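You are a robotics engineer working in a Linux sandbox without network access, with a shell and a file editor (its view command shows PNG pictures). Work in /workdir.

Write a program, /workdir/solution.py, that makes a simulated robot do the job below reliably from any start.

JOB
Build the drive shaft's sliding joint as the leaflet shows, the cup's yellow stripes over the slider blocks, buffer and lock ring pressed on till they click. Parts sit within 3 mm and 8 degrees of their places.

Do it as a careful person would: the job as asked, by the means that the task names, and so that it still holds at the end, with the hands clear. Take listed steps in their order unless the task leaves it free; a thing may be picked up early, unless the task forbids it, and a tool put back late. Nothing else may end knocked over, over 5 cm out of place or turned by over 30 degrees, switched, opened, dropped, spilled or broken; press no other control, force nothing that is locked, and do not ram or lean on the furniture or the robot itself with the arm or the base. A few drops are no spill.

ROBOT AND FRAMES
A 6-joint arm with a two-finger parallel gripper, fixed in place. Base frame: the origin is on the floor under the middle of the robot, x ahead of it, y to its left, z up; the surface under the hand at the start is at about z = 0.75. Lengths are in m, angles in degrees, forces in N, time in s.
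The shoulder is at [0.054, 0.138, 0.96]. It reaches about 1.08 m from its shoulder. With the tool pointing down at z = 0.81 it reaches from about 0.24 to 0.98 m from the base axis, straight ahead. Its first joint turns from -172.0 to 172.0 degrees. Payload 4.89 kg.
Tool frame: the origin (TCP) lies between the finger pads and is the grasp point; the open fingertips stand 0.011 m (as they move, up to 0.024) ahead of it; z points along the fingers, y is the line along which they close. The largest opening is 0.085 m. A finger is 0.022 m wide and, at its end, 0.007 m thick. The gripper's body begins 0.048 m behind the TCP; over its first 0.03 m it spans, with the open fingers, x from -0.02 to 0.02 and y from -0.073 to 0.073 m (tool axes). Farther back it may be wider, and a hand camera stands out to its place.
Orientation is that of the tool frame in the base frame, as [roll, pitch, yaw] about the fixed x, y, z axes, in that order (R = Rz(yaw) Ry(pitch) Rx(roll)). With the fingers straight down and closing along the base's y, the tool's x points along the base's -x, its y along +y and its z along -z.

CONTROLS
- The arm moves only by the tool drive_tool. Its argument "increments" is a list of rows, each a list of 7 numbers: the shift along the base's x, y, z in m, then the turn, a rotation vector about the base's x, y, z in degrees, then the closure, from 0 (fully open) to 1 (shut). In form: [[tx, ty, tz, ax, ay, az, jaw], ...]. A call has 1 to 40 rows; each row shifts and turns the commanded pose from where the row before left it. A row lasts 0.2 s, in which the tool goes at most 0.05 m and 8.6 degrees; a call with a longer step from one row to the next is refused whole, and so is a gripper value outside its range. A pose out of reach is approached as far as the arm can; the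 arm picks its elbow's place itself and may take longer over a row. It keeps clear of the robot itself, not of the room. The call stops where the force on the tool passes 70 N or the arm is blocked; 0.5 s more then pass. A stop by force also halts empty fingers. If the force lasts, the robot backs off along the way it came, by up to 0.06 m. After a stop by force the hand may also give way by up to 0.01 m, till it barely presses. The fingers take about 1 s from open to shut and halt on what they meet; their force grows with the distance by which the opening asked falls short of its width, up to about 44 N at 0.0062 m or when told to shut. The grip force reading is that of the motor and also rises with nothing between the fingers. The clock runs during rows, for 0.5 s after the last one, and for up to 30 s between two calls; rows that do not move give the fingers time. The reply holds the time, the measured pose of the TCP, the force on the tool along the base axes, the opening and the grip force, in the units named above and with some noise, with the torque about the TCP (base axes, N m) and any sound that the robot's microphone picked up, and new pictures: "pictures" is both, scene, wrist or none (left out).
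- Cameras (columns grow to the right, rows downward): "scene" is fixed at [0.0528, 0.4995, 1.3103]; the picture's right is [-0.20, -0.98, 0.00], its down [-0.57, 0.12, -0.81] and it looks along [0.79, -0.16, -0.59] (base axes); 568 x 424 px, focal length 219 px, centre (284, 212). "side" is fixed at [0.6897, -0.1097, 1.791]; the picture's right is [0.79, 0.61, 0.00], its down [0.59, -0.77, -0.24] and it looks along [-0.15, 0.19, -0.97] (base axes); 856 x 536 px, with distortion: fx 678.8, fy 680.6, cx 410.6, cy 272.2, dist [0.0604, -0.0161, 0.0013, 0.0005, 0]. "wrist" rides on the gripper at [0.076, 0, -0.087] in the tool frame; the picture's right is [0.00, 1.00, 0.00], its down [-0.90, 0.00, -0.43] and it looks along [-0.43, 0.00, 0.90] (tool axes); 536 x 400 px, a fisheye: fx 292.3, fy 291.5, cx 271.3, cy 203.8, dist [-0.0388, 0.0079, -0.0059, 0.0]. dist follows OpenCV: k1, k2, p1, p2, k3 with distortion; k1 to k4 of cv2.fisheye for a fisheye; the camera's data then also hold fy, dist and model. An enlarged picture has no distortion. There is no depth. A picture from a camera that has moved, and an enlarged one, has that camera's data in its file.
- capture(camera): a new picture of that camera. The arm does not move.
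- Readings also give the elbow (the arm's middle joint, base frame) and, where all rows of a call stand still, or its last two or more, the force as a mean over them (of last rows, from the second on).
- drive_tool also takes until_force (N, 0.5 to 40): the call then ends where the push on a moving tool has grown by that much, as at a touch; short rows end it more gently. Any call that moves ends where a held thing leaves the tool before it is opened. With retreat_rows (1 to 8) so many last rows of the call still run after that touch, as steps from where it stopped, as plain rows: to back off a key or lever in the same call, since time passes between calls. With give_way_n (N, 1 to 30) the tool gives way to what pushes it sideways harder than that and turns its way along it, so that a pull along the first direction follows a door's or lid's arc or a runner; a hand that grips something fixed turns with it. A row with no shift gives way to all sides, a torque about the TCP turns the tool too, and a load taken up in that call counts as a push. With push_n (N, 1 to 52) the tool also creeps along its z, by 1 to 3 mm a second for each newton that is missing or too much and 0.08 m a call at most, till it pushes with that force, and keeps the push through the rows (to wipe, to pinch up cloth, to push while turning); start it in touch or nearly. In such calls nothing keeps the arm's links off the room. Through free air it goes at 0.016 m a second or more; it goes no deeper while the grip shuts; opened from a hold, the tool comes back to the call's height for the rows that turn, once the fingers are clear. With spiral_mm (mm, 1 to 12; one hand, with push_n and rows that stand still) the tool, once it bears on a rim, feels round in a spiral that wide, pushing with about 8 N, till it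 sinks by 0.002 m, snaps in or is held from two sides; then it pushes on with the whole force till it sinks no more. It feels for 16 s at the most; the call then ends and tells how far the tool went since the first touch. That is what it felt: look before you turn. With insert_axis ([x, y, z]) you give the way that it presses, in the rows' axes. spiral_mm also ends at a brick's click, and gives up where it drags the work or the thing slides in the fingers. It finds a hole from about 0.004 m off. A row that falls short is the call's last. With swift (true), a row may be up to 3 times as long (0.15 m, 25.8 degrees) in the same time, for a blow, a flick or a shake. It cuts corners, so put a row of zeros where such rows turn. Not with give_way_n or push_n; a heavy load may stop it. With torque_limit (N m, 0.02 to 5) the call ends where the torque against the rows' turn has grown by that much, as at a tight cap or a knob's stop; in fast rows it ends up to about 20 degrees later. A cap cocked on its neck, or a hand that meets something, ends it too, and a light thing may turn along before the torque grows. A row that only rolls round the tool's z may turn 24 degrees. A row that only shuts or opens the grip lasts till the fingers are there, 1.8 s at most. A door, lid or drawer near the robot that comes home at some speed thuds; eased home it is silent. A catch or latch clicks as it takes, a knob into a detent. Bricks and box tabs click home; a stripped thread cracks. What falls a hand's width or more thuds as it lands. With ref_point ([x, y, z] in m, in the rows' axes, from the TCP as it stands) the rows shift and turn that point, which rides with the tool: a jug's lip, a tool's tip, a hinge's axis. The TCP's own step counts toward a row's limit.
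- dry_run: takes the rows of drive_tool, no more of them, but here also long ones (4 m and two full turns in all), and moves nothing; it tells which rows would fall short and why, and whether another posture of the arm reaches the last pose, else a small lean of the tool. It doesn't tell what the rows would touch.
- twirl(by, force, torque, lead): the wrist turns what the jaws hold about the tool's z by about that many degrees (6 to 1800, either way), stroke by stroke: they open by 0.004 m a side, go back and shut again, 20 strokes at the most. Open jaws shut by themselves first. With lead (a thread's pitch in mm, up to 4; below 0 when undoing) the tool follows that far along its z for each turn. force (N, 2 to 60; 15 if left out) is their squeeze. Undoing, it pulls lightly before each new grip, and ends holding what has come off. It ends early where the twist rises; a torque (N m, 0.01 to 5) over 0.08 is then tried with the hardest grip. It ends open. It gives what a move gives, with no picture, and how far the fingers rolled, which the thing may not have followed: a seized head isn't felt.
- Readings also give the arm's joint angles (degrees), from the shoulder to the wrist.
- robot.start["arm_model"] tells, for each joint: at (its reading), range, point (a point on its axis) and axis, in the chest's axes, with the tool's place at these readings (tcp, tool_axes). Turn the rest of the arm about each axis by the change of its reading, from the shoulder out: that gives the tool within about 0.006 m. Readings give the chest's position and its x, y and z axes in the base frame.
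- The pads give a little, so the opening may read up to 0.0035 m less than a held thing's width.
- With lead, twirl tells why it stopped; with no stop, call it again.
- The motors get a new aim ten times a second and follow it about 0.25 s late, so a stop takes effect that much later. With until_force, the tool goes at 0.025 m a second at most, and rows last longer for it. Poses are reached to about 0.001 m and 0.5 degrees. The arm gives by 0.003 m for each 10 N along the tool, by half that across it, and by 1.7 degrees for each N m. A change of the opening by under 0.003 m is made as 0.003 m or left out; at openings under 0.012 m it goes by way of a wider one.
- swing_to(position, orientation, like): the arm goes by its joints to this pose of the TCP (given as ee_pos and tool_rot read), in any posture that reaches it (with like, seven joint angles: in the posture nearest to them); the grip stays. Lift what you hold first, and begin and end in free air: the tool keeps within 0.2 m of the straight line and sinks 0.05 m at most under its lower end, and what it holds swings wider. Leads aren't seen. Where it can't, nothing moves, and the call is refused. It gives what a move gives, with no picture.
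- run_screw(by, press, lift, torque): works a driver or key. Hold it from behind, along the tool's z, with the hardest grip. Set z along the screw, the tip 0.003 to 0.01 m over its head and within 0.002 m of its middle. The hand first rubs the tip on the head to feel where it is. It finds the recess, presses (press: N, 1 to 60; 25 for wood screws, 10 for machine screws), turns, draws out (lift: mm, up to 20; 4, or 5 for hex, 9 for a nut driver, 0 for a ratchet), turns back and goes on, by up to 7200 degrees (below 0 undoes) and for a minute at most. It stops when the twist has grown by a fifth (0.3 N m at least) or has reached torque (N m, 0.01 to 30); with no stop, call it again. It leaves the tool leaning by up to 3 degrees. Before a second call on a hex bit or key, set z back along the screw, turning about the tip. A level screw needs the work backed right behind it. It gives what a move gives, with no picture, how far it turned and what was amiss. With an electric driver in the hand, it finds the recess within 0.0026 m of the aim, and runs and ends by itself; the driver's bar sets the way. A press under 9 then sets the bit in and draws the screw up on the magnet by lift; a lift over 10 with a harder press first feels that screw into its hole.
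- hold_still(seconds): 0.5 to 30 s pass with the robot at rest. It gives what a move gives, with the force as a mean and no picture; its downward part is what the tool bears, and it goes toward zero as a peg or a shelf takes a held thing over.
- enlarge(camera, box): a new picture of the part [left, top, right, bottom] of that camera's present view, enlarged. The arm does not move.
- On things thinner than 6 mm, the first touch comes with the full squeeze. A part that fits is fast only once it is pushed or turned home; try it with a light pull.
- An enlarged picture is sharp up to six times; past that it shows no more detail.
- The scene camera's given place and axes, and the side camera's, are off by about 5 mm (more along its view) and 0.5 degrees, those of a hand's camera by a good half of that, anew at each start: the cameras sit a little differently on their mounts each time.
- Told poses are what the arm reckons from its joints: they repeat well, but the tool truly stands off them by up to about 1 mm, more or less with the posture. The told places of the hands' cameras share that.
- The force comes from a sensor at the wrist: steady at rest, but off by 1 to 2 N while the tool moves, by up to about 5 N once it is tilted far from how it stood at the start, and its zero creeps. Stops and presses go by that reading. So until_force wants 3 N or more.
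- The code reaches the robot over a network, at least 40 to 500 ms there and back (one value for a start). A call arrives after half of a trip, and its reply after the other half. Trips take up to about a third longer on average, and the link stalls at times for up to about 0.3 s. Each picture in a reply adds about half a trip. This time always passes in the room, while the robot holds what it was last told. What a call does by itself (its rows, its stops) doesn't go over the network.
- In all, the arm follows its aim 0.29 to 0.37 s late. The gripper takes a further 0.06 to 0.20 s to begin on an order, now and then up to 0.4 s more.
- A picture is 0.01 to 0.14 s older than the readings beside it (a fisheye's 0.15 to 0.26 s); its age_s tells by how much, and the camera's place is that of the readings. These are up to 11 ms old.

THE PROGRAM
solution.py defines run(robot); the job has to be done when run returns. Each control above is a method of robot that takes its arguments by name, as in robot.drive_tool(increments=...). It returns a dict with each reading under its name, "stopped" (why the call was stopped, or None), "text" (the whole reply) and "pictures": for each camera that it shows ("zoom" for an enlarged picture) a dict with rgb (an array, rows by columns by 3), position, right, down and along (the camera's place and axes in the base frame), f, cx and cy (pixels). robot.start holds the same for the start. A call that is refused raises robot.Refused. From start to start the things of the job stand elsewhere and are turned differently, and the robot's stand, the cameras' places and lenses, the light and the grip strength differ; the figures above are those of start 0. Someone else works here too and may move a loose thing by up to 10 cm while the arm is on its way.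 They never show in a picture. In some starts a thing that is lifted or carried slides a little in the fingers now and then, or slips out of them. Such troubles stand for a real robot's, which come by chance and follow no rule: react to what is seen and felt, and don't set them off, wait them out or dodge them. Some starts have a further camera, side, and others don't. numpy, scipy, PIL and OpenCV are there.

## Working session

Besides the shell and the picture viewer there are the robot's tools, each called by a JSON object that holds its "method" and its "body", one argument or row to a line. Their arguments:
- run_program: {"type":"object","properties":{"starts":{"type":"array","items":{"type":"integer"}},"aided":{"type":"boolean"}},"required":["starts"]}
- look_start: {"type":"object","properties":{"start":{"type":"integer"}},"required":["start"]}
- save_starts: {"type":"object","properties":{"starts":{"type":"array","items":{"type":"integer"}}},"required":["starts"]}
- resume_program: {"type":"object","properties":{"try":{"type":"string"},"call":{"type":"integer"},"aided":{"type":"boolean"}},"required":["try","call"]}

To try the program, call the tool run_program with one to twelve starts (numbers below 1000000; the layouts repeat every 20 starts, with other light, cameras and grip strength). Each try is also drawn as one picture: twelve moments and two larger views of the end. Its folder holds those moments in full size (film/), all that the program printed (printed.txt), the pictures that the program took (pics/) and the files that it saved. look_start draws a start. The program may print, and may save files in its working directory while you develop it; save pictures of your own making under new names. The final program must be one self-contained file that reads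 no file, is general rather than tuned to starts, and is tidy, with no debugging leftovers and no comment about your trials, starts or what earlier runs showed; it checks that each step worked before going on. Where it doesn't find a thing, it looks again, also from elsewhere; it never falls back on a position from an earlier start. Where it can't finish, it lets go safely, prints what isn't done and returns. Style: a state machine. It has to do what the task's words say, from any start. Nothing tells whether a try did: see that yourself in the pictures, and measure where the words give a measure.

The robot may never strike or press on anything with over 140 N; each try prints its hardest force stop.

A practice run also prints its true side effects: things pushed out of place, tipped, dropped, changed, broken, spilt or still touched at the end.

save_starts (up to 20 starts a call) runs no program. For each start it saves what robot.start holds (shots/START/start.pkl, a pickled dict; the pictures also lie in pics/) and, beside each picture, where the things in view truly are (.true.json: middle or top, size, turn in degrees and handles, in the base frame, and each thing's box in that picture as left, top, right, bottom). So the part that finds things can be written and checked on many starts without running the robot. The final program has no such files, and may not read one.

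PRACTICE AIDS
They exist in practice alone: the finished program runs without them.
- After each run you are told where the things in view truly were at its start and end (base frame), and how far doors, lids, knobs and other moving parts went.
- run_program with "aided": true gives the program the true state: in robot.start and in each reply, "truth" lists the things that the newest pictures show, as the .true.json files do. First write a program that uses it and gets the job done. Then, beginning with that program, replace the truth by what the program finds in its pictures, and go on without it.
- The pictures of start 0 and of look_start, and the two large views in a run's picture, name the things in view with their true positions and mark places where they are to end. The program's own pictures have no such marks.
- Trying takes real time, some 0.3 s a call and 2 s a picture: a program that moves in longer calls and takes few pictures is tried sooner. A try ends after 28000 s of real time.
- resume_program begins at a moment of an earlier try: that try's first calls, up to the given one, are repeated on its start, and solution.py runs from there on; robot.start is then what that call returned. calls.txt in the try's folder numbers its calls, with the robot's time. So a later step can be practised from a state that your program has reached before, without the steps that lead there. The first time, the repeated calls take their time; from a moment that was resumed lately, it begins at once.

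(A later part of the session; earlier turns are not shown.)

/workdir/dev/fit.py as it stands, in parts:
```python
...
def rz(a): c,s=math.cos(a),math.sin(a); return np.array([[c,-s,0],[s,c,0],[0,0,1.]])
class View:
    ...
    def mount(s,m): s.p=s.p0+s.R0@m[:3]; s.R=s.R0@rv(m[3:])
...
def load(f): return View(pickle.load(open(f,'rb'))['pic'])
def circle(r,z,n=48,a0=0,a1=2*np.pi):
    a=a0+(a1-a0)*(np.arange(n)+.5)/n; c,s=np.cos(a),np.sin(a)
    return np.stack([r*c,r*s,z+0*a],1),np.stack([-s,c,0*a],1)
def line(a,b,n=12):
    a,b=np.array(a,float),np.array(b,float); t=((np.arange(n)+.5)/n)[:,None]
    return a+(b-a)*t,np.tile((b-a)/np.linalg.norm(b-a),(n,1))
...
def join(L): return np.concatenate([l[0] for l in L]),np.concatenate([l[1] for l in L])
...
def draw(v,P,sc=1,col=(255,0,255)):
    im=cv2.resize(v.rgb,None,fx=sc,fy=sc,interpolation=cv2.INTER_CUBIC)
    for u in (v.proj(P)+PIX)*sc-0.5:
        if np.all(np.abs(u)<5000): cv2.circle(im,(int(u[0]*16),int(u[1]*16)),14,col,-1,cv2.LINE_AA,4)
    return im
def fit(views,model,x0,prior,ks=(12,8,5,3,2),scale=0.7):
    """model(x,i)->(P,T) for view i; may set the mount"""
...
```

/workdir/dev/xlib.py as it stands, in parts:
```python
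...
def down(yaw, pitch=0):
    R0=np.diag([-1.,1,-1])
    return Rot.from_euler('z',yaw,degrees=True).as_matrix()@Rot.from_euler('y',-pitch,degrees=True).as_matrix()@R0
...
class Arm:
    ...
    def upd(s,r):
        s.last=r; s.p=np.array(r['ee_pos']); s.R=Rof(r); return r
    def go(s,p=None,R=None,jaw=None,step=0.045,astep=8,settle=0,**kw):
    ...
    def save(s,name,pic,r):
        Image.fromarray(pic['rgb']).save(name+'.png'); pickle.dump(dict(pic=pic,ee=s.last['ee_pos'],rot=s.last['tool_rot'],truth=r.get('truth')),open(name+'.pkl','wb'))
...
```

```bash
cd /workdir; cat > /tmp/t.py <<'EOF'
import sys; sys.path.insert(0,'/workdir/dev')
from fit import *
import fit as F
D=sys.argv[1]; X0=eval(sys.argv[2]); useee=int(sys.argv[3])
def ld(f):
    d=pickle.load(open(f,'rb')); v=View(d['pic'])
    if useee:
        R=Rot.from_euler('xyz',d['rot'],degrees=True).as_matrix(); v.p0=np.array(d['ee'])+R@[0.0765,0,-0.0866]
    return v
vf=[ld(D+f'c{i:02d}_f.pkl') for i in range(16)]
vt=[ld(D+f'c{i:02d}_t.pkl') for i in range(16)]
def plate(x,v):
    a,b,h=x[10],x[11],x[12]
    R=rz(x[3]); o=np.array([x[0],x[1],x[2]]); e=(v.p-o)@R
    L=[]
    for sx in(-1,1):
        z=0 if e[0]*sx>a else h
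        L.append(line([sx*a,-b*.9,z],[sx*a,b*.9,z],14))
        z=0 if e[1]*sx>b else h
        L.append(line([-a*.9,sx*b,z],[a*.9,sx*b,z],14))
    P,T=join(L); return P@R.T+o,T@R.T
def m1(x,i):
    v=vf[i]; v.mount(x[4:10]); return plate(x,v)
x0=[*X0,0.75,0,0,0,0,0,0,0,0.045,0.0625,0.008]
x,q=fit(vf,m1,x0,[.01,.01,.003,.05,.003,.003,.003,.005,.005,.005,.005,.005,.002],ks=(20,14,8,5,3,2))
print(x*1000,q['good'],q['rms'])
def shaft(x,v):
    o=np.array([x[0],x[1],x[2]]); e=v.p-o
    r1,z1,r2,z2,r3,z3,r4,z4,rc,zc=x[13:23]
    b=math.atan2(e[1],e[0])
    L=[circle(r1,z1,30),circle(r2,z2,20,b-1.7,b+1.7),circle(r3,z3,30,b-2,b+2),circle(r4,z4,30,b-1.7,b+1.7),circle(rc,zc,16,b-1.5,b+1.5)]
    P,T=join(L); return P+o,T
def m2(x,i):
    v=(vf+vt)[i]; v.mount(x[4:10]); return plate(x,v) if i<16 else shaft(x,v)
x0=[*x,.004,.14,.005,.139,.010,.133,.012,.131,.018,.051]
if len(sys.argv)>4:
    vv=[vt[i] for i in(0,2,5,7,11,12)]
    ims=[draw(v,m2(np.array(x0),16+vt.index(v))[0]) for v in vv]
    Image.fromarray(np.vstack([np.hstack(ims[:3]),np.hstack(ims[3:])])).save('/tmp/a.png')
pickle.dump(x,open('/tmp/x.pkl','wb'))
EOF
python3 /tmp/t.py runs/005_start0/ 0.58,0.08 0;python3 /tmp/t.py runs/005_start0/ 0.58,0.08 1;  python3 /tmp/t.py runs/005_start9/ 0.58,0.03 1; python3 /tmp/t.py runs/005_start9/ 0.58,0.03 0 1
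```

```text
[579.65   80.599 751.046  -0.279   0.238   0.827  -2.382   1.063  -2.62    3.559  44.846  61.852   5.856] 0.9073660714285714 0.3707235843137665
[580.246  79.89  751.125   0.447  -0.097   0.545  -2.808  -0.39   -1.586   3.242  44.956  61.998   5.844] 0.9073660714285714 0.3714810127212578
[580.273  29.941 757.534   1.614  -3.435   0.743   5.393   0.396  -1.814  -2.098  44.984  61.965  -0.346] 0.8337053571428571 0.5484032855449225
[578.982  30.028 756.268   2.018  -3.26    0.135   5.069  -1.115  -2.457  -2.681  45.025  62.063   0.196] 0.8571428571428571 0.4873749393125676
```

View /tmp/a.png

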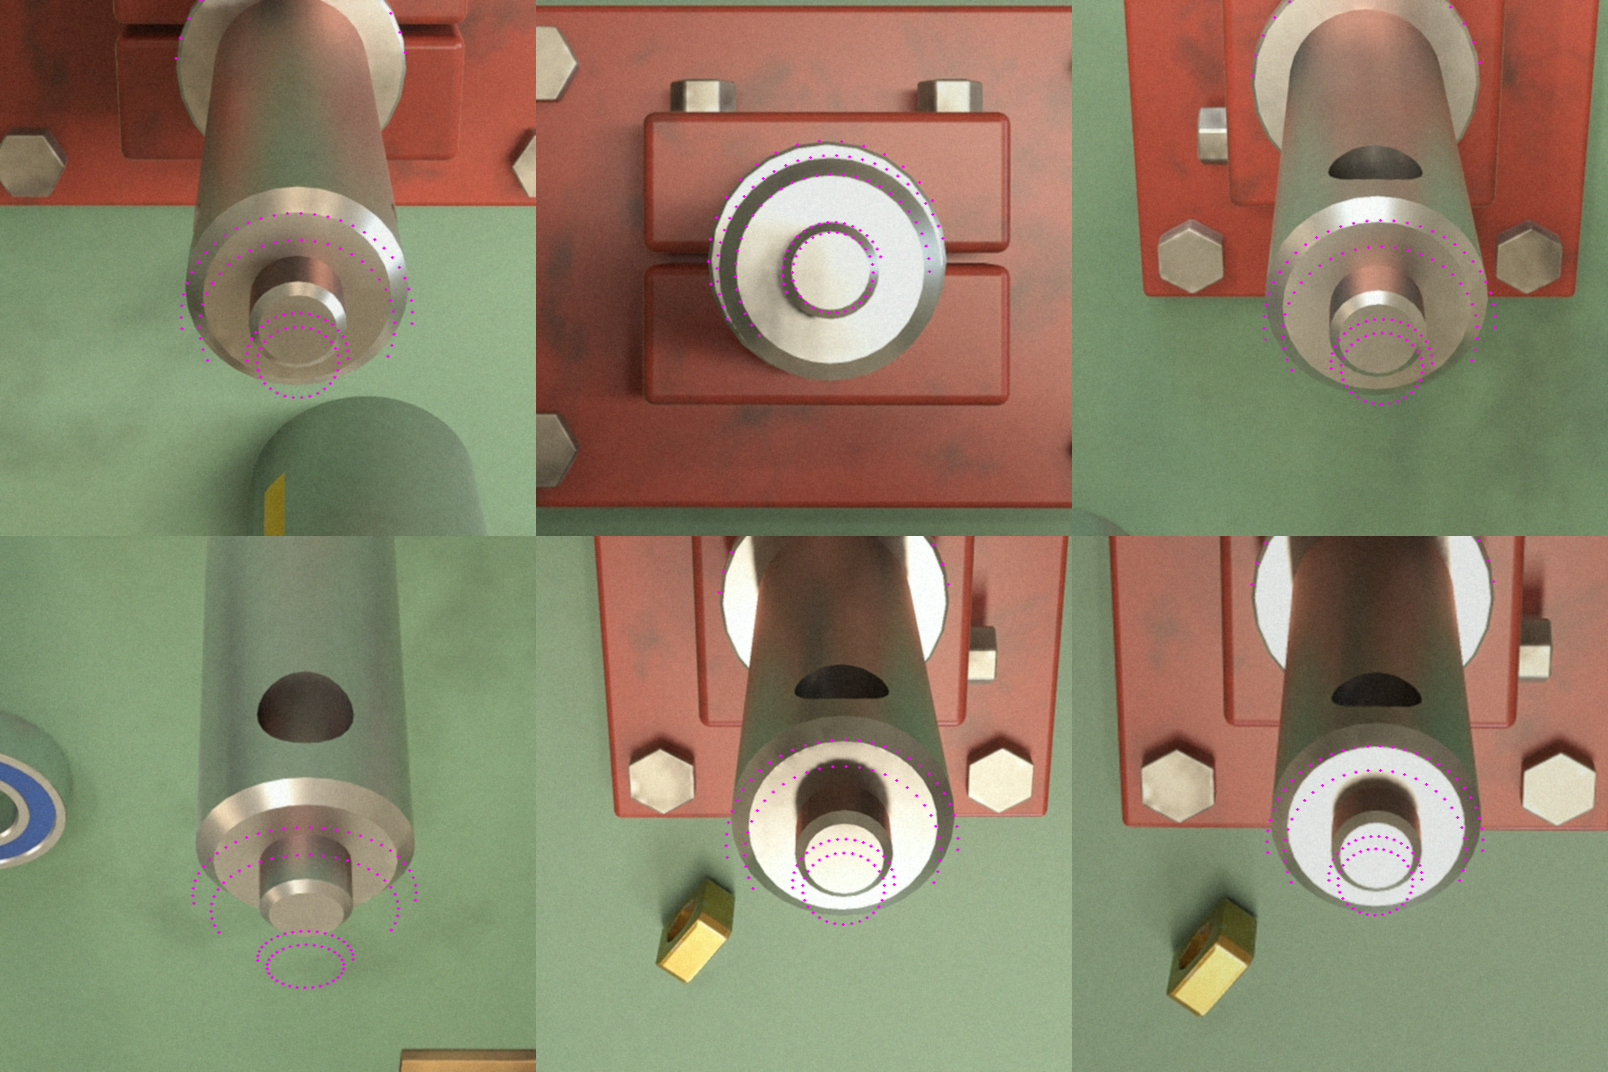

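```bash
cd /workdir; cat > /tmp/t.py <<'EOF'
import sys; sys.path.insert(0,'/workdir/dev')
from fit import *
import fit as F
D=sys.argv[1]; X0=eval(sys.argv[2]); useee=int(sys.argv[3])
def ld(f):
    d=pickle.load(open(f,'rb')); v=View(d['pic'])
    if useee:
        R=Rot.from_euler('xyz',d['rot'],degrees=True).as_matrix(); v.p0=np.array(d['ee'])+R@[0.0765,0,-0.0866]
    return v
vf=[ld(D+f'c{i:02d}_f.pkl') for i in range(16)]
vt=[ld(D+f'c{i:02d}_t.pkl') for i in range(16)]
for v in vf+vt: v.e=v.p0-[*X0,.75]
def plate(x,v):
    a,b,h=x[10],x[11],x[12]
    R=rz(x[3]); o=np.array([x[0],x[1],x[2]]); e=v.e
    L=[]
    for sx in(-1,1):
        z=0 if e[0]*sx>a else h
        L.append(line([sx*a,-b*.9,z],[sx*a,b*.9,z],14))
        z=0 if e[1]*sx>b else h
        L.append(line([-a*.9,sx*b,z],[a*.9,sx*b,z],14))
    P,T=join(L); return P@R.T+o,T@R.T
def m1(x,i):
    v=vf[i]; v.mount(x[4:10]); return plate(x,v)
x0=[*X0,0.75,0,0,0,0,0,0,0,0.045,0.062,0.0065]
x,q=fit(vf,m1,x0,[.01,.01,.003,.05,.003,.003,.003,.005,.005,.005,1e-6,1e-6,1e-6],ks=(20,14,8,5,3,2))
print(x*1000,q['good'],q['rms'])
def shaft(x,v):
    o=np.array([x[0],x[1],x[2]]); e=v.e
    r1,z1,r2,z2,r3,z3,r4,z4,rc,zc,rh,zh=x[13:25]
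    b=math.atan2(e[1],e[0])
    L=[circle(r1,z1,30),circle(r2,z2,20,b-1.7,b+1.7),circle(r3,z3,30,b-2,b+2),circle(r4,z4,30,b-1.7,b+1.7),circle(rc,zc,16,b-1.5,b+1.5)]
    if abs(math.sin(b))>.9 and abs(e[1])>.03:
        a=np.arange(24)*np.pi/12; sg=np.sign(e[1])
        f=lambda a:np.stack([rh*np.cos(a),sg*np.sqrt(r4**2-(rh*np.cos(a))**2),zh+rh*np.sin(a)],1)
        L.append((f(a),(f(a+1e-3)-f(a))/1e-3/rh))
    P,T=join(L); return P@rz(x[3]).T+o,T
def m2(x,i):
    v=(vf+vt)[i]; v.mount(x[4:10]); return plate(x,v) if i<16 else shaft(x,v)
x0=[*x,.004,.1425,.005,.1415,.010,.1355,.012,.1335,.018,.057,.0053,.123]
x,q=fit(vf+vt,m2,x0,[.01,.01,.003,.05,.003,.003,.003,.005,.005,.005,1e-3,1e-3,1e-3]+[.0003,.001]*6,ks=(8,5,3,2))
print(x[:13]*1000,'\n',x[13:]*1000,q['good'],q['rms'])
vv=[vt[i] for i in(0,2,5,7,11,13)]
ims=[draw(v,m2(x,16+vt.index(v))[0]) for v in vv]
Image.fromarray(np.vstack([np.hstack(ims[:3]),np.hstack(ims[3:])])).save('/tmp/a.png')
out=[]
for i,v in enumerate(vt):
    def m3(d,_):
        P,T=m2(x,16+i); return P+v.R@[d[0],d[1],0],T
    d,q=fit([v],m3,[0,0],[.001,.001],ks=(5,3,2)); out.append(d*1000)
print(np.array(out).T)
EOF
python3 /tmp/t.py runs/005_start0/ 0.58,0.08 0;python3 /tmp/t.py runs/005_start0/ 0.58,0.08 1;  python3 /tmp/t.py runs/005_start9/ 0.58,0.03 1; python3 /tmp/t.py runs/005_start9/ 0.58,0.03 0 1
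```

```text
[579.662  80.585 750.463  -0.212   0.213   0.934  -3.246   0.963  -2.539   3.52   45.     62.      6.5  ] 0.8973214285714286 0.41026383708404196
[579.582  80.592 750.407  -2.036   0.439   0.736  -2.519   0.977  -3.395   4.781  44.873  61.886   6.359] 
 [  4.044 139.85    4.961 141.672   9.964 132.456  11.94  130.338  17.949  54.741   5.205 120.277] 0.6256544502617801 0.816100542897511
[[ 0.196  0.002 -0.142 -0.141  0.039 -0.03   0.089 -0.072 -0.03  -0.058  0.043  0.001 -0.046  0.121  0.223 -0.032]
 [-0.006  0.28  -0.108 -0.011  0.136 -0.044  0.04  -0.129 -0.053  0.038  0.011  0.036 -0.019 -0.072  0.129 -0.005]]
[580.256  79.884 750.718   0.469  -0.093   0.657  -3.196  -0.341  -1.606   3.234  45.     62.      6.5  ] 0.9040178571428571 0.38772135913315714
[580.16   79.877 750.594  -0.059   0.277   0.777  -2.891   0.339  -2.687   3.319  44.92   61.95    6.611] 
 [  4.    140.811   4.963 141.862   9.985 132.573  11.958 130.482  17.794  53.694   5.218 120.451] 0.5912958115183246 0.7767527768924346
[[-0.145 -0.077 -0.079  0.048  0.049 -0.004  0.059 -0.057  0.245  0.097  0.045  0.102  0.011 -0.005  0.061 -0.024]
 [ 0.064  0.102 -0.066  0.01  -0.022  0.014 -0.217 -0.036  0.197  0.394  0.086  0.085  0.06  -0.055 -0.131 -0.014]]
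[580.299  29.936 750.681   1.82   -3.527   0.442   5.09   -0.523  -1.563  -2.075  45.     62.      6.5  ] 0.8883928571428571 0.4418583909136152
[580.136  29.911 750.541  -1.145  -3.049   0.222   5.449  -0.809  -3.401   0.297  44.891  61.917   6.715] 
 [  4.024 139.994   4.912 141.662  10.009 132.696  11.973 130.521  17.926  55.251   5.196 120.497] 0.574934554973822 0.8716144682941388
[[ 0.045 -0.239  0.007  0.261  0.09  -0.04  -0.059  0.418  0.174 -0.075  0.332 -0.147 -0.01   0.071  0.002 -0.038]
 [-0.083 -0.047 -0.024  0.092 -0.06   0.12  -0.088 -0.098  0.13   0.008 -0.014 -0.029  0.146 -0.111  0.026 -0.009]]
[578.98   30.018 749.923   2.185  -3.244   0.063   5.194  -0.947  -2.512  -2.717  45.     62.      6.5  ] 0.9029017857142857 0.4054936092313038
[578.83   29.995 749.6     1.475  -3.285  -0.165   5.681  -1.03   -2.461  -1.46   44.904  61.918   6.662] 
 [  4.113 140.152   4.878 141.595   9.999 132.662  11.985 130.56   17.967  54.46    5.187 120.605] 0.6158376963350786 0.7849494558127721
[[ 0.075  0.164 -0.185  0.046  0.201 -0.052 -0.05   0.285 -0.044 -0.064  0.035 -0.019 -0.053 -0.06   0.054 -0.034]
 [-0.016 -0.076 -0.215 -0.027  0.013 -0.01   0.044 -0.031  0.216  0.018 -0.089  0.042  0.002 -0.049  0.026 -0.017]]
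```

View /tmp/a.png

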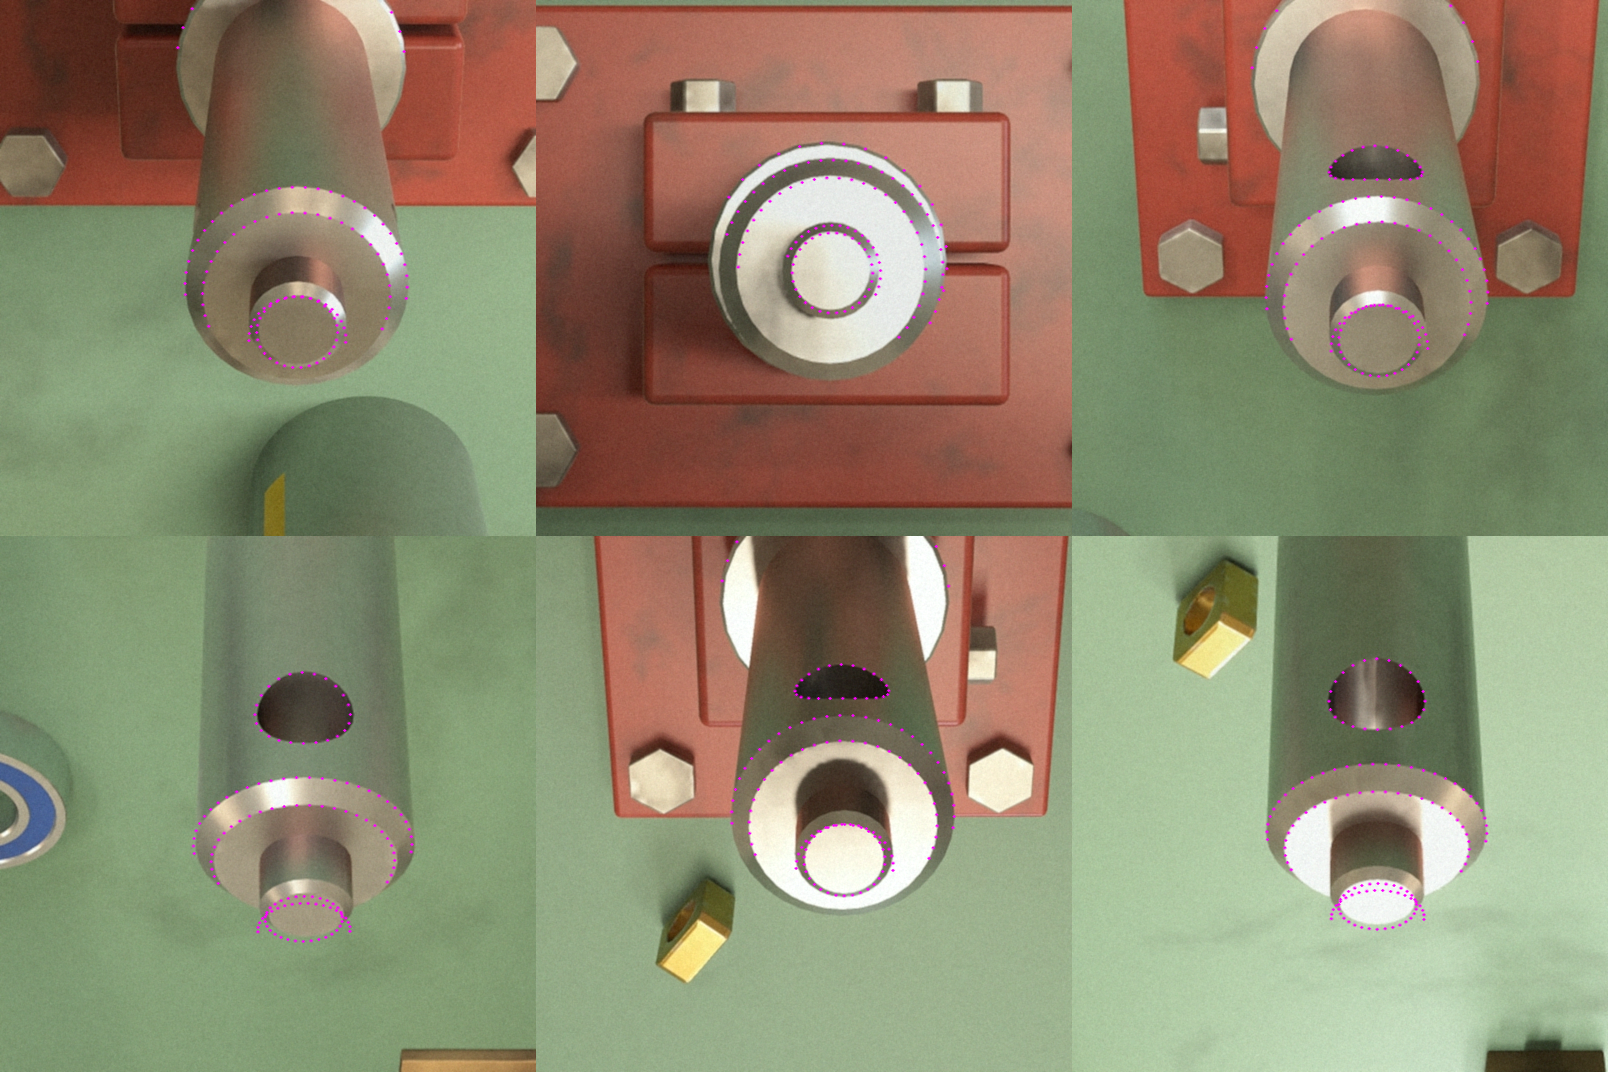

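```bash
cd /workdir; sed -i 's/x0=\[\*x,.004,.1425.*/x0=[*x,.004,.1397,.005,.1387,.010,.1327,.012,.1307,.018,.055,.0052,.1207]/; s/ks=(8,5,3,2))/ks=(6,4,3,2,2))/' /tmp/t.py; for a in "runs/005_start0/ 0.58,0.08 0" "runs/005_start0/ 0.58,0.08 1" "runs/005_start9/ 0.58,0.03 0" "runs/005_start9/ 0.58,0.03 1"; do python3 /tmp/t.py $a | tail -4; done
cat > /tmp/m.py <<'EOF'
import sys; sys.path.insert(0,'/workdir/dev')
from fit import *
D='runs/004_start0/'
M=np.array([0.3,0.85,-2.8,1.0,-2.8,3.8])*1e-3
k=536/450
def V(n):
    v=load(D+n+'.pkl'); v.mount(M); return v
def uv(x,y): return np.array([535-(x%450)*k,535-(y%450)*k])
def ring(name,c,circs,ks=(8,5,3,2)):
    vs=[V(name+'_top'),V(name+'_s')]
    def m(x,i):
        e=vs[i].p-[*c,0]; b=math.atan2(e[1],e[0])
        P,T=join([circle(x[2+2*j],x[3+2*j],40,b+cc[2],b+cc[3]) for j,cc in enumerate(circs)])
        return P+[x[0],x[1],0.7503],T
    x,q=fit(vs,m,[*c]+[u/1000 for cc in circs for u in cc[:2]],[.002,.002]+[.001,.001]*len(circs),ks=ks)
    print(name,x*1000,round(q['good'],2)); return [draw(v,m(x,i)[0]) for i,v in enumerate(vs)]
F=(0,6.283);N=(-1.4,1.4);B=(1.9,4.4)
ims=[]
ims+=ring('boot',[.3747,.1395],[(28.3,49,*F),(23.5,41,*B),(30,39,*N),(12.5,0,*B)],(12,8,5,3,2))
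ims+=ring('band',[.6447,.4005],[(30.5,9,*F),(29.2,9,*F),(29.2,0,*B)],(10,6,4,3,2))
ims+=ring('buf',[.6997,.1975],[(8.6,12,*F),(10,10.5,*N),(10,0,*N)],(12,8,5,3,2))
ims+=ring('cup',[.5907,-.0815],[(6.7,80,*F),(8,79,*N),(10,66,*N),(13,55,*N),(23.5,53,*N),(26,50,*N),(26,0,*N)],(10,6,4,3,2))
ims+=ring('brg',[.4607,.0205],[(21,12,*F),(18.7,12,*F),(13,12,*F),(10.8,12,*F),(10.2,0,*B)],(10,6,4,3,2))
ims+=ring('ring',[.6347,-.1995],[(14,16,*F),(8.8,16,*F),(14,12,*N)],(10,6,4,3,2))
Image.fromarray(np.vstack([np.hstack(ims[i:i+4]) for i in (0,4,8)])).resize((1800,1350)).save('/tmp/a.png')
EOF
python3 /tmp/m.py
```

```text
[579.579  80.605 750.786  -2.284   0.45    0.545  -2.249   0.826  -3.458   5.106  44.901  61.93    5.557] 
 [  3.988 138.762   4.989 137.707   9.978 131.781  11.981 129.73   17.962  53.982   5.199 119.678] 0.7221858638743456 0.708559728843057
[[ 0.184 -0.017 -0.169 -0.155  0.028 -0.032  0.078 -0.081 -0.02  -0.072  0.04   0.001 -0.052  0.119  0.237 -0.033]
 [-0.009  0.29  -0.247  0.049  0.13  -0.047  0.053 -0.061 -0.052  0.034  0.008  0.016 -0.016 -0.026  0.11   0.   ]]
[580.152  79.886 750.989  -0.324   0.243   0.575  -2.782  -0.205  -2.524   3.599  44.936  61.971   6.051] 
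 [  3.995 139.056   4.997 138.006   9.998 132.042  11.99  129.978  17.962  54.046   5.217 119.946] 0.7002617801047121 0.723229321750617
[[-0.159 -0.081 -0.122  0.038  0.047 -0.013  0.062 -0.062  0.243  0.081  0.022  0.088  0.012 -0.01   0.057 -0.043]
 [ 0.052  0.12  -0.132  0.02  -0.027  0.009 -0.189 -0.013  0.175  0.401  0.074  0.048  0.063 -0.056 -0.175 -0.001]]
[578.82   29.997 750.014   1.416  -3.284  -0.265   5.83   -1.102  -2.449  -1.379  44.934  61.958   5.983] 
 [  4.001 139.084   5.002 138.03   10.006 132.104  12.001 130.035  17.965  53.526   5.184 120.058] 0.7218586387434555 0.6794552234985761
[[ 0.07   0.167 -0.189  0.049  0.2   -0.055 -0.048  0.292 -0.038 -0.069  0.031 -0.025 -0.055 -0.063  0.055 -0.024]
 [-0.024 -0.077 -0.272  0.008  0.012 -0.011  0.039 -0.002  0.187 -0.    -0.09   0.037 -0.005 -0.03   0.009 -0.006]]
[580.114  29.912 750.951  -1.043  -3.054   0.044   5.485  -1.422  -3.301   0.071  44.893  61.924   6.283] 
 [  4.001 139.076   5.003 138.007  10.018 132.127  11.997 130.008  17.974  53.674   5.193 120.004] 0.631871727748691 0.8142211062492326
[[ 0.048 -0.219  0.021  0.276  0.102 -0.018 -0.03   0.452  0.213 -0.068  0.329 -0.156 -0.009  0.07  -0.004 -0.032]
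 [-0.079  0.025 -0.045  0.172 -0.044  0.125 -0.043 -0.058  0.139  0.025  0.044 -0.022  0.194 -0.073  0.042 -0.009]]
boot [374.73  139.854  27.252  48.625  22.577  43.644  29.86   39.414  12.553  -1.285] 0.69
band [644.539 400.646  30.423   7.575  29.317   8.074  31.037  -3.611] 0.75
buf [699.971 197.745   8.533  11.166   9.974   9.458  10.101  -0.541] 0.74
cup [590.691 -81.46    6.736  79.426   8.044  78.226   9.979  68.67   12.984  56.628  23.068  53.376  26.075  50.228  26.794   0.725] 0.81
brg [461.035  20.192  20.967  11.037  18.866  11.358  13.084  11.098  10.779  11.346  10.201  -0.179] 0.85
ring [ 634.448 -199.402   13.822   15.793    8.817   15.982   13.948   12.165] 0.69
```

View /tmp/a.png

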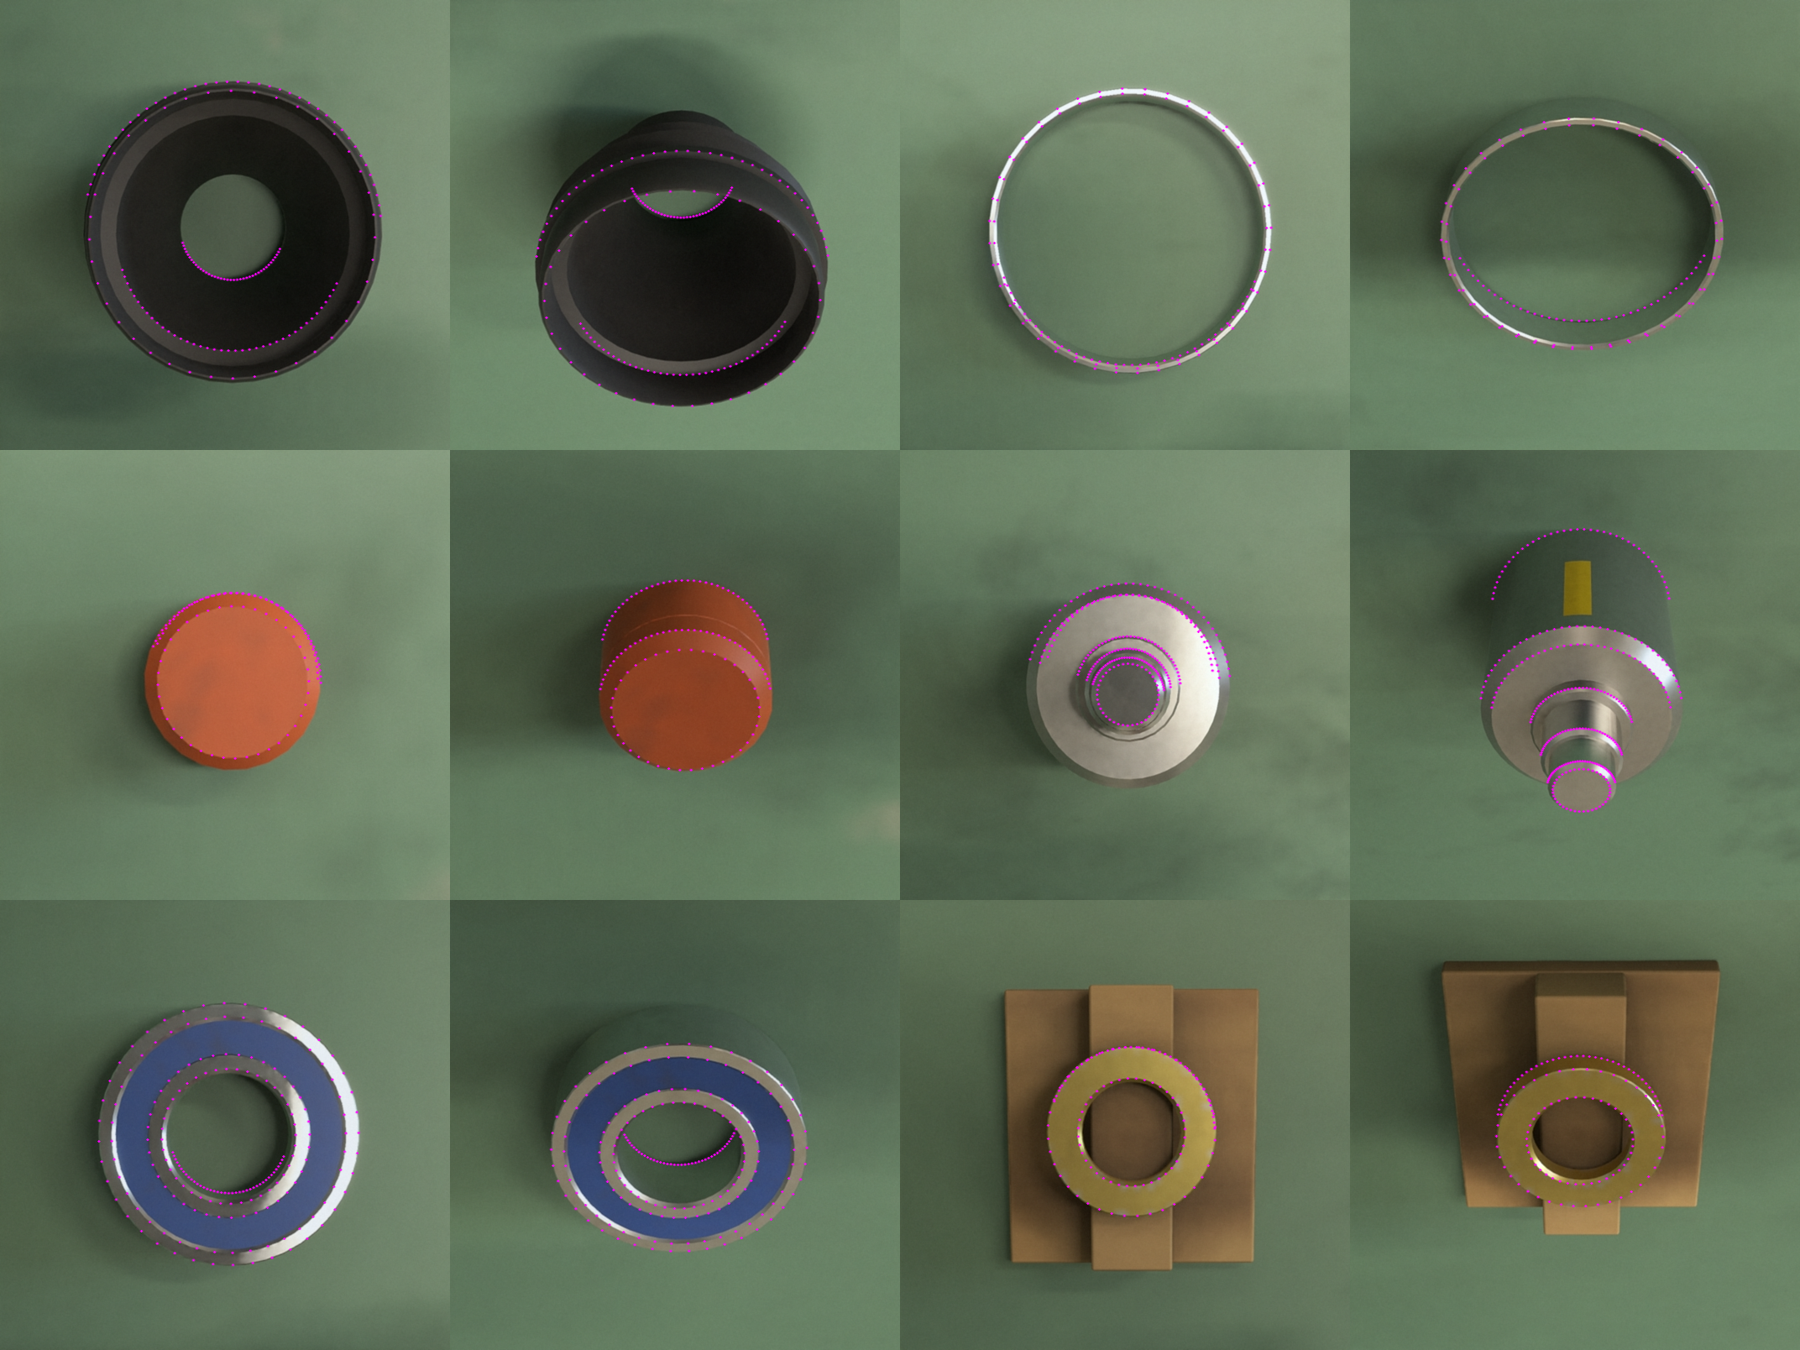

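```bash
cd /workdir
cat > dev/e4.py <<'EOF'
def run(robot):
    a=Arm(robot)
    L=open('log.txt','w')
    def say(tag):
        r=a.last; print(tag,r['time_s'],r['ee_pos'],r['tool_rot'],'F',r['ft_force'],r.get('mean force'),'w',r['gripper_width'],r['stopped'],file=L,flush=True)
    def rows(rr,**kw): return a.upd(robot.drive_tool(increments=rr,**kw))
    a.go([0.45,0.28,0.85],down(0)); say('arrive')
    for i in range(3): rows([[0,0,0,0,0,0,0]]); say('zero')
    for i in range(4): a.go([0.45,0.28,0.85],down(0)); say('servo')
    for i in range(4): rows([[0.0002,0,0,0,0,0,0]]); say('+0.2x')
    for i in range(3): rows([[0,0,0,0.1,0,0,0]]); say('+0.1deg')
    for i in range(3): a.upd(robot.hold_still(seconds=0.5)); say('hold')
    for w in [0.085,0.07,0.06,0.052,0.042,0.028,0.02,0.017,0.01,0.0]:
        j=1-w/0.085
        a.go([0.45,0.28,0.78],down(0),jaw=j,settle=5); say('above %.3f'%w)
        rows([[0,0,-0.001,0,0,0,j]]*25,until_force=4); say('touch')
        if w==0.06: print(a.last['text'],file=L)
        a.upd(robot.hold_still(seconds=0.5)); say('hold')
        if w in(0.06,0.0):
            for i in range(3): rows([[0,0,-0.0005,0,0,0,j]]+[[0,0,0,0,0,0,j]]*2); say('-0.5')
            for i in range(8): rows([[0,0,0.0005,0,0,0,j]]+[[0,0,0,0,0,0,j]]*2); say('+0.5')
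    a.go([0.45,0.28,0.9])
EOF
cat dev/xlib.py dev/e4.py > solution.py
```

```text
(no output)
```

{"method": "run_program", "body": {
  "starts": [0]
}}

```text
start 0: the program ran to its end; ended at 115 s after 71 calls; force stops 0; side effects: none; picture: runs/006_start0/film.png
truly, at the start (base frame, m): rubber boot middle [0.375, 0.139, 0.775], turned 18.0 degrees; cross pin middle [0.529, 0.357, 0.765], turned -89.0 degrees; slider block middle [0.638, 0.255, 0.758], turned 17.0 degrees; slider block middle [0.74, 0.083, 0.758], turned -155.0 degrees; striped drive cup middle [0.591, -0.082, 0.79], turned 2.0 degrees; boot band middle [0.645, 0.4, 0.754], turned -159.0 degrees; stub bearing middle [0.461, 0.02, 0.756], turned 88.0 degrees; end buffer middle [0.7, 0.197, 0.756], turned -51.0 degrees; lock ring middle [0.635, -0.2, 0.764], turned -90.0 degrees; drive shaft leaflet middle [0.869, 0.08, 0.883], turned -90.0 degrees
truly, at the end (base frame, m): rubber boot middle [0.375, 0.139, 0.775], turned 18.0 degrees; cross pin middle [0.529, 0.357, 0.765], turned -89.0 degrees; slider block middle [0.638, 0.255, 0.758], turned 17.0 degrees; slider block middle [0.74, 0.083, 0.758], turned -155.0 degrees; striped drive cup middle [0.591, -0.082, 0.79], turned 2.0 degrees; boot band middle [0.645, 0.4, 0.754], turned -159.0 degrees; stub bearing middle [0.461, 0.02, 0.756], turned 88.0 degrees; end buffer middle [0.7, 0.197, 0.756], turned -51.0 degrees; lock ring middle [0.635, -0.2, 0.764], turned -90.0 degrees; amber lens middle [0.505, 0.575, 0.776], turned -90.0 degrees; red lens middle [0.605, 0.575, 0.776], turned -90.0 degrees; white lens middle [0.525, 0.668, 0.776], turned -90.0 degrees
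```

```bash
cd /workdir; cat $(ls -d runs/*/ | tail -1)log.txt | cut -c1-190
```

```text
arrive 2.1 [0.4497, 0.2802, 0.8502] [-179.9, 0.0, 180.0] F [-0.1, -0.4, 0.4] None w 0.0853 None
zero 3.1 [0.45, 0.2798, 0.8506] [180.0, 0.0, 180.0] F [0.1, -0.5, 0.3] [-0.08, -0.41, 0.34] w 0.0853 None
zero 4.1 [0.45, 0.2798, 0.8506] [180.0, 0.0, 180.0] F [-0.2, -0.6, 0.2] [-0.09, -0.43, 0.34] w 0.0853 None
zero 5.1 [0.45, 0.2798, 0.8506] [180.0, 0.0, 180.0] F [0.1, -0.3, 0.2] [-0.08, -0.39, 0.36] w 0.0853 None
servo 6.1 [0.4498, 0.2799, 0.8494] [180.0, 0.0, 180.0] F [0.0, -0.2, 0.5] None w 0.0853 None
servo 7.1 [0.4499, 0.2799, 0.8495] [180.0, 0.0, 180.0] F [0.0, -0.1, 0.5] None w 0.0853 None
servo 8.1 [0.45, 0.2809, 0.8506] [180.0, 0.0, 180.0] F [-0.2, -0.6, 0.2] None w 0.0853 None
servo 9.1 [0.4508, 0.2797, 0.8494] [180.0, 0.0, 180.0] F [-0.4, -0.4, 0.4] None w 0.0853 None
+0.2x 10.1 [0.4507, 0.2798, 0.8495] [180.0, 0.0, 180.0] F [-0.3, -0.4, 0.2] None w 0.0853 None
+0.2x 11.1 [0.4507, 0.2798, 0.8495] [180.0, 0.0, 180.0] F [-0.2, -0.4, 0.1] None w 0.0853 None
+0.2x 12.1 [0.4507, 0.2798, 0.8495] [180.0, 0.0, 180.0] F [-0.2, -0.3, 0.2] None w 0.0853 None
+0.2x 13.1 [0.4507, 0.2798, 0.8495] [180.0, 0.0, 180.0] F [-0.3, -0.7, 0.2] None w 0.0853 None
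+0.1deg 14.1 [0.4507, 0.2798, 0.8495] [180.0, 0.0, 180.0] F [-0.4, -0.5, 0.3] None w 0.0853 None
+0.1deg 15.1 [0.4507, 0.2798, 0.8495] [180.0, 0.0, 180.0] F [-0.3, -0.5, 0.3] None w 0.0853 None
+0.1deg 16.2 [0.4507, 0.2798, 0.8495] [180.0, 0.0, 180.0] F [-0.1, -0.5, 0.2] None w 0.0853 None
hold 17.4 [0.4507, 0.2798, 0.8495] [180.0, 0.0, 180.0] F [-0.2, -0.4, 0.2] [-0.37, -0.35, 0.27] w 0.0853 None
hold 18.6 [0.4507, 0.2798, 0.8495] [180.0, 0.0, 180.0] F [-0.3, -0.3, 0.4] [-0.37, -0.34, 0.28] w 0.0853 None
hold 19.8 [0.4507, 0.2798, 0.8495] [180.0, 0.0, 180.0] F [-0.2, -0.3, 0.4] [-0.39, -0.34, 0.26] w 0.0853 None
above 0.085 22.1 [0.4501, 0.2799, 0.7809] [179.6, -0.1, -180.0] F [-1.0, -0.3, 0.6] [-0.59, -0.3, 0.32] w 0.0853 None
touch 27.3 [0.4503, 0.2799, 0.7609] [179.7, -0.1, -180.0] F [-1.0, 0.4, 1.2] None w 0.0853 stopped in row 23: the force on the tool changed by as much as was asked; the commanded pose now li
hold 28.5 [0.4503, 0.2799, 0.761] [179.7, -0.1, -180.0] F [-0.6, 0.1, 1.0] [-0.72, 0.21, 0.94] w 0.0853 None
above 0.070 30.5 [0.4506, 0.2796, 0.7799] [-179.9, 0.1, -180.0] F [-0.7, -0.8, -0.4] [-0.62, -0.6, 0.08] w 0.0703 None
touch 34.5 [0.4503, 0.2796, 0.7663] [-179.9, 0.1, -180.0] F [-0.1, -0.7, 1.4] None w 0.0703 stopped in row 17: the force on the tool changed by as much as was asked; the commanded pose now l
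hold 35.7 [0.4503, 0.2796, 0.7664] [-179.9, 0.1, -180.0] F [0.0, -0.5, 1.2] [-0.21, -0.61, 1.26] w 0.0703 None
above 0.060 37.7 [0.4495, 0.2808, 0.7796] [-179.9, 0.1, -180.0] F [-0.2, -0.8, -0.2] [-0.37, -0.86, -0.16] w 0.0605 None
touch 41.0 [0.4497, 0.2807, 0.7689] [180.0, 0.1, -180.0] F [-0.9, -0.8, 1.2] None w 0.0605 stopped in row 13: the force on the tool changed by as much as was asked; the commanded pose now li
time_s: 41.0
ee_pos: [0.4497, 0.2807, 0.7689]
tool_rot: [180.0, 0.1, -180.0]
ft_force: [-0.9, -0.8, 1.2]
torque: [0.1, -0.05, 0.04]
gripper_width: 0.0605
gripper_force: 0.4
joint angles: [19.6, 23.1, 0.0, 127.2, 150.3, 90.1, 19.6]
elbow: [0.215, 0.0621, 1.3511]
joints allow a turn about the tool's z of: [150.0, -190.0]
chest position: [-0.0001, -0.0, 0.96]
chest axes: [[1.0, 0.0, 0.0], [0.0, 1.0, 0.0], [0.0, 0.0, 1.0]]
stopped in row 13: the force on the tool changed by as much as was asked; the commanded pose now lies on the row's line, as far along as the tool got
hold 42.2 [0.4497, 0.2807, 0.7689] [180.0, 0.1, -180.0] F [-0.4, -0.6, 1.4] [-0.65, -0.66, 1.34] w 0.0605 None
-0.5 43.7 [0.4497, 0.2807, 0.7689] [-179.9, 0.1, -180.0] F [-0.9, -0.6, 1.3] [-0.73, -0.69, 1.34] w 0.0605 None
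-0.5 45.1 [0.4497, 0.2807, 0.7688] [180.0, 0.1, -180.0] F [-1.2, -0.9, 3.5] [-1.02, -0.82, 3.37] w 0.0605 None
-0.5 46.5 [0.4497, 0.2807, 0.7688] [180.0, 0.0, -180.0] F [-1.1, -0.8, 3.3] [-1.04, -0.79, 3.37] w 0.0605 None
+0.5 47.9 [0.4497, 0.2807, 0.7688] [180.0, 0.1, -180.0] F [-1.0, -0.7, 3.4] [-1.03, -0.76, 3.4] w 0.0605 None
+0.5 49.2 [0.4497, 0.2807, 0.7688] [180.0, 0.1, -180.0] F [-1.1, -0.7, 3.4] [-1.03, -0.76, 3.38] w 0.0605 None
+0.5 50.6 [0.4497, 0.2807, 0.7689] [-179.9, 0.1, -180.0] F [-0.6, -0.6, 0.9] [-0.68, -0.57, 0.89] w 0.0605 None
+0.5 52.0 [0.4497, 0.2807, 0.7689] [-179.9, 0.1, -180.0] F [-0.7, -0.6, 0.7] [-0.77, -0.56, 0.8] w 0.0605 None
+0.5 53.4 [0.4498, 0.2809, 0.7699] [-179.9, 0.1, -180.0] F [-0.9, -1.1, 0.6] [-1.08, -0.89, 0.72] w 0.0605 None
+0.5 54.8 [0.4498, 0.2809, 0.7699] [-179.9, 0.1, -180.0] F [-1.1, -0.9, 0.7] [-1.07, -0.96, 0.68] w 0.0605 None
+0.5 56.2 [0.4499, 0.2807, 0.7708] [-179.9, 0.1, -180.0] F [-1.0, -0.8, 0.7] [-0.91, -0.74, 0.62] w 0.0605 None
+0.5 57.6 [0.4499, 0.2807, 0.7708] [-179.9, 0.1, -180.0] F [-0.9, -0.8, 0.6] [-0.88, -0.8, 0.56] w 0.0605 None
above 0.052 59.6 [0.4494, 0.2794, 0.7804] [-179.9, 0.1, -180.0] F [-1.1, -0.5, 0.3] [-1.09, -0.45, 0.3] w 0.0525 None
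touch 62.7 [0.4499, 0.2795, 0.7706] [-179.9, 0.1, -180.0] F [-0.4, -0.8, 1.0] None w 0.0525 stopped in row 12: the force on the tool changed by as much as was asked; the commanded pose now l
hold 63.9 [0.4499, 0.2795, 0.7706] [-179.9, 0.1, -180.0] F [-0.3, -1.1, 0.7] [-0.45, -0.86, 0.78] w 0.0525 None
above 0.042 65.9 [0.4503, 0.2804, 0.7799] [179.5, -0.3, 180.0] F [-1.0, -0.7, -0.5] [-0.81, -0.59, -0.29] w 0.0424 None
touch 68.7 [0.45, 0.2801, 0.7724] [179.5, -0.3, 180.0] F [-0.5, -1.1, 1.1] None w 0.0424 stopped in row 10: the force on the tool changed by as much as was asked; the commanded pose now lies
hold 69.9 [0.45, 0.2801, 0.7724] [179.5, -0.3, 180.0] F [-0.3, -1.0, 0.7] [-0.33, -1.03, 0.74] w 0.0424 None
above 0.028 71.9 [0.4499, 0.2801, 0.78] [-179.9, 0.1, 180.0] F [-0.2, -0.8, 0.0] [-0.5, -0.64, 0.02] w 0.0283 None
touch 74.3 [0.4501, 0.2799, 0.7736] [-179.9, 0.1, 180.0] F [-0.9, 0.0, 1.2] None w 0.0283 stopped in row 8: the force on the tool changed by as much as was asked; the commanded pose now lies
hold 75.5 [0.4501, 0.2799, 0.7736] [-179.9, 0.1, 180.0] F [-0.8, 0.1, 1.2] [-0.78, -0.12, 1.31] w 0.0283 None
above 0.020 77.5 [0.4498, 0.28, 0.78] [-179.9, 0.1, 180.0] F [-0.5, -0.6, -0.6] [-0.32, -0.31, -0.52] w 0.0204 None
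touch 79.9 [0.4499, 0.2798, 0.7741] [-179.9, 0.0, 180.0] F [-0.4, -0.1, 0.2] None w 0.0204 stopped in row 8: the force on the tool changed by as much as was asked; the commanded pose now lie
hold 81.1 [0.4499, 0.2798, 0.7741] [-179.9, 0.1, 180.0] F [-0.3, -0.4, 0.0] [-0.52, -0.32, 0.17] w 0.0204 None
above 0.017 83.1 [0.4496, 0.2799, 0.7798] [-179.9, 0.1, 180.0] F [-0.4, -0.3, -0.2] [-0.37, -0.4, 0.02] w 0.0172 None
touch 85.7 [0.4505, 0.2798, 0.7741] [-179.9, 0.0, 180.0] F [-0.2, -0.4, 0.3] None w 0.0172 stopped in row 9: the force on the tool changed by as much as was asked; the commanded pose now lie
hold 86.8 [0.4505, 0.2798, 0.7741] [-179.9, 0.1, 180.0] F [-0.4, -0.5, -0.1] [-0.1, -0.42, 0.0] w 0.0172 None
above 0.010 88.8 [0.4499, 0.2804, 0.7802] [179.9, -0.4, 180.0] F [0.0, -0.1, -0.2] [-0.05, -0.24, -0.12] w 0.0105 None
touch 91.2 [0.4495, 0.2804, 0.7744] [-180.0, -0.4, 180.0] F [-0.9, -0.1, 1.2] None w 0.0105 stopped in row 8: the force on the tool changed by as much as was asked; the commanded pose now li
hold 92.4 [0.4496, 0.2804, 0.7744] [179.9, -0.4, 180.0] F [-0.4, 0.1, 0.7] [-0.49, 0.04, 0.72] w 0.0105 None
above 0.000 94.4 [0.4496, 0.2802, 0.7796] [-180.0, 0.1, -180.0] F [-1.0, -0.9, -0.2] [-0.95, -0.69, -0.25] w 0.0 None
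touch 96.7 [0.4496, 0.2803, 0.7739] [-180.0, 0.1, -180.0] F [-0.3, -1.1, 0.0] None w 0.0 stopped in row 8: the force on the tool changed by as much as was asked; the commanded pose now lies 
hold 98.0 [0.4496, 0.2803, 0.7739] [-180.0, 0.1, -180.0] F [-0.7, -0.8, 0.0] [-0.55, -0.98, -0.04] w 0.0 None
-0.5 99.4 [0.4496, 0.2803, 0.7739] [-180.0, 0.1, -180.0] F [-0.6, -1.1, -0.1] [-0.57, -0.97, -0.06] w 0.0 None
-0.5 100.7 [0.4496, 0.2803, 0.7738] [-180.0, 0.1, -180.0] F [-1.0, -1.4, 2.5] [-0.96, -1.2, 2.58] w 0.0 None
-0.5 102.1 [0.4496, 0.2803, 0.7738] [-180.0, 0.1, -180.0] F [-0.9, -1.1, 2.7] [-0.92, -1.22, 2.66] w 0.0 None
+0.5 103.5 [0.4496, 0.2803, 0.7738] [-180.0, 0.1, -180.0] F [-1.0, -1.2, 2.8] [-0.89, -1.19, 2.67] w 0.0 None
+0.5 104.9 [0.4496, 0.2803, 0.7738] [-180.0, 0.1, -180.0] F [-1.0, -1.4, 2.7] [-0.88, -1.17, 2.65] w 0.0 None
+0.5 106.2 [0.4495, 0.2803, 0.7739] [-180.0, 0.1, -180.0] F [-1.0, -1.1, 0.2] [-0.54, -1.02, 0.1] w 0.0 None
+0.5 107.6 [0.4496, 0.2803, 0.7739] [-180.0, 0.1, -180.0] F [-0.3, -1.1, -0.1] [-0.54, -1.06, -0.02] w 0.0 None
+0.5 109.0 [0.4497, 0.2803, 0.775] [-180.0, 0.1, -180.0] F [-0.7, -0.8, -0.5] [-0.85, -0.77, -0.22] w 0.0 None
+0.5 110.4 [0.4498, 0.2803, 0.775] [-180.0, 0.1, -180.0] F [-0.7, -0.9, -0.1] [-0.85, -0.78, -0.25] w 0.0 None
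+0.5 111.8 [0.4497, 0.2804, 0.7758] [-180.0, 0.1, -180.0] F [-0.7, -0.9, -0.1] [-0.38, -0.96, -0.22] w 0.0 None
+0.5 113.2 [0.4497, 0.2804, 0.7758] [-180.0, 0.1, -180.0] F [-0.5, -1.1, -0.2] [-0.36, -0.99, -0.26] w 0.0 None
```

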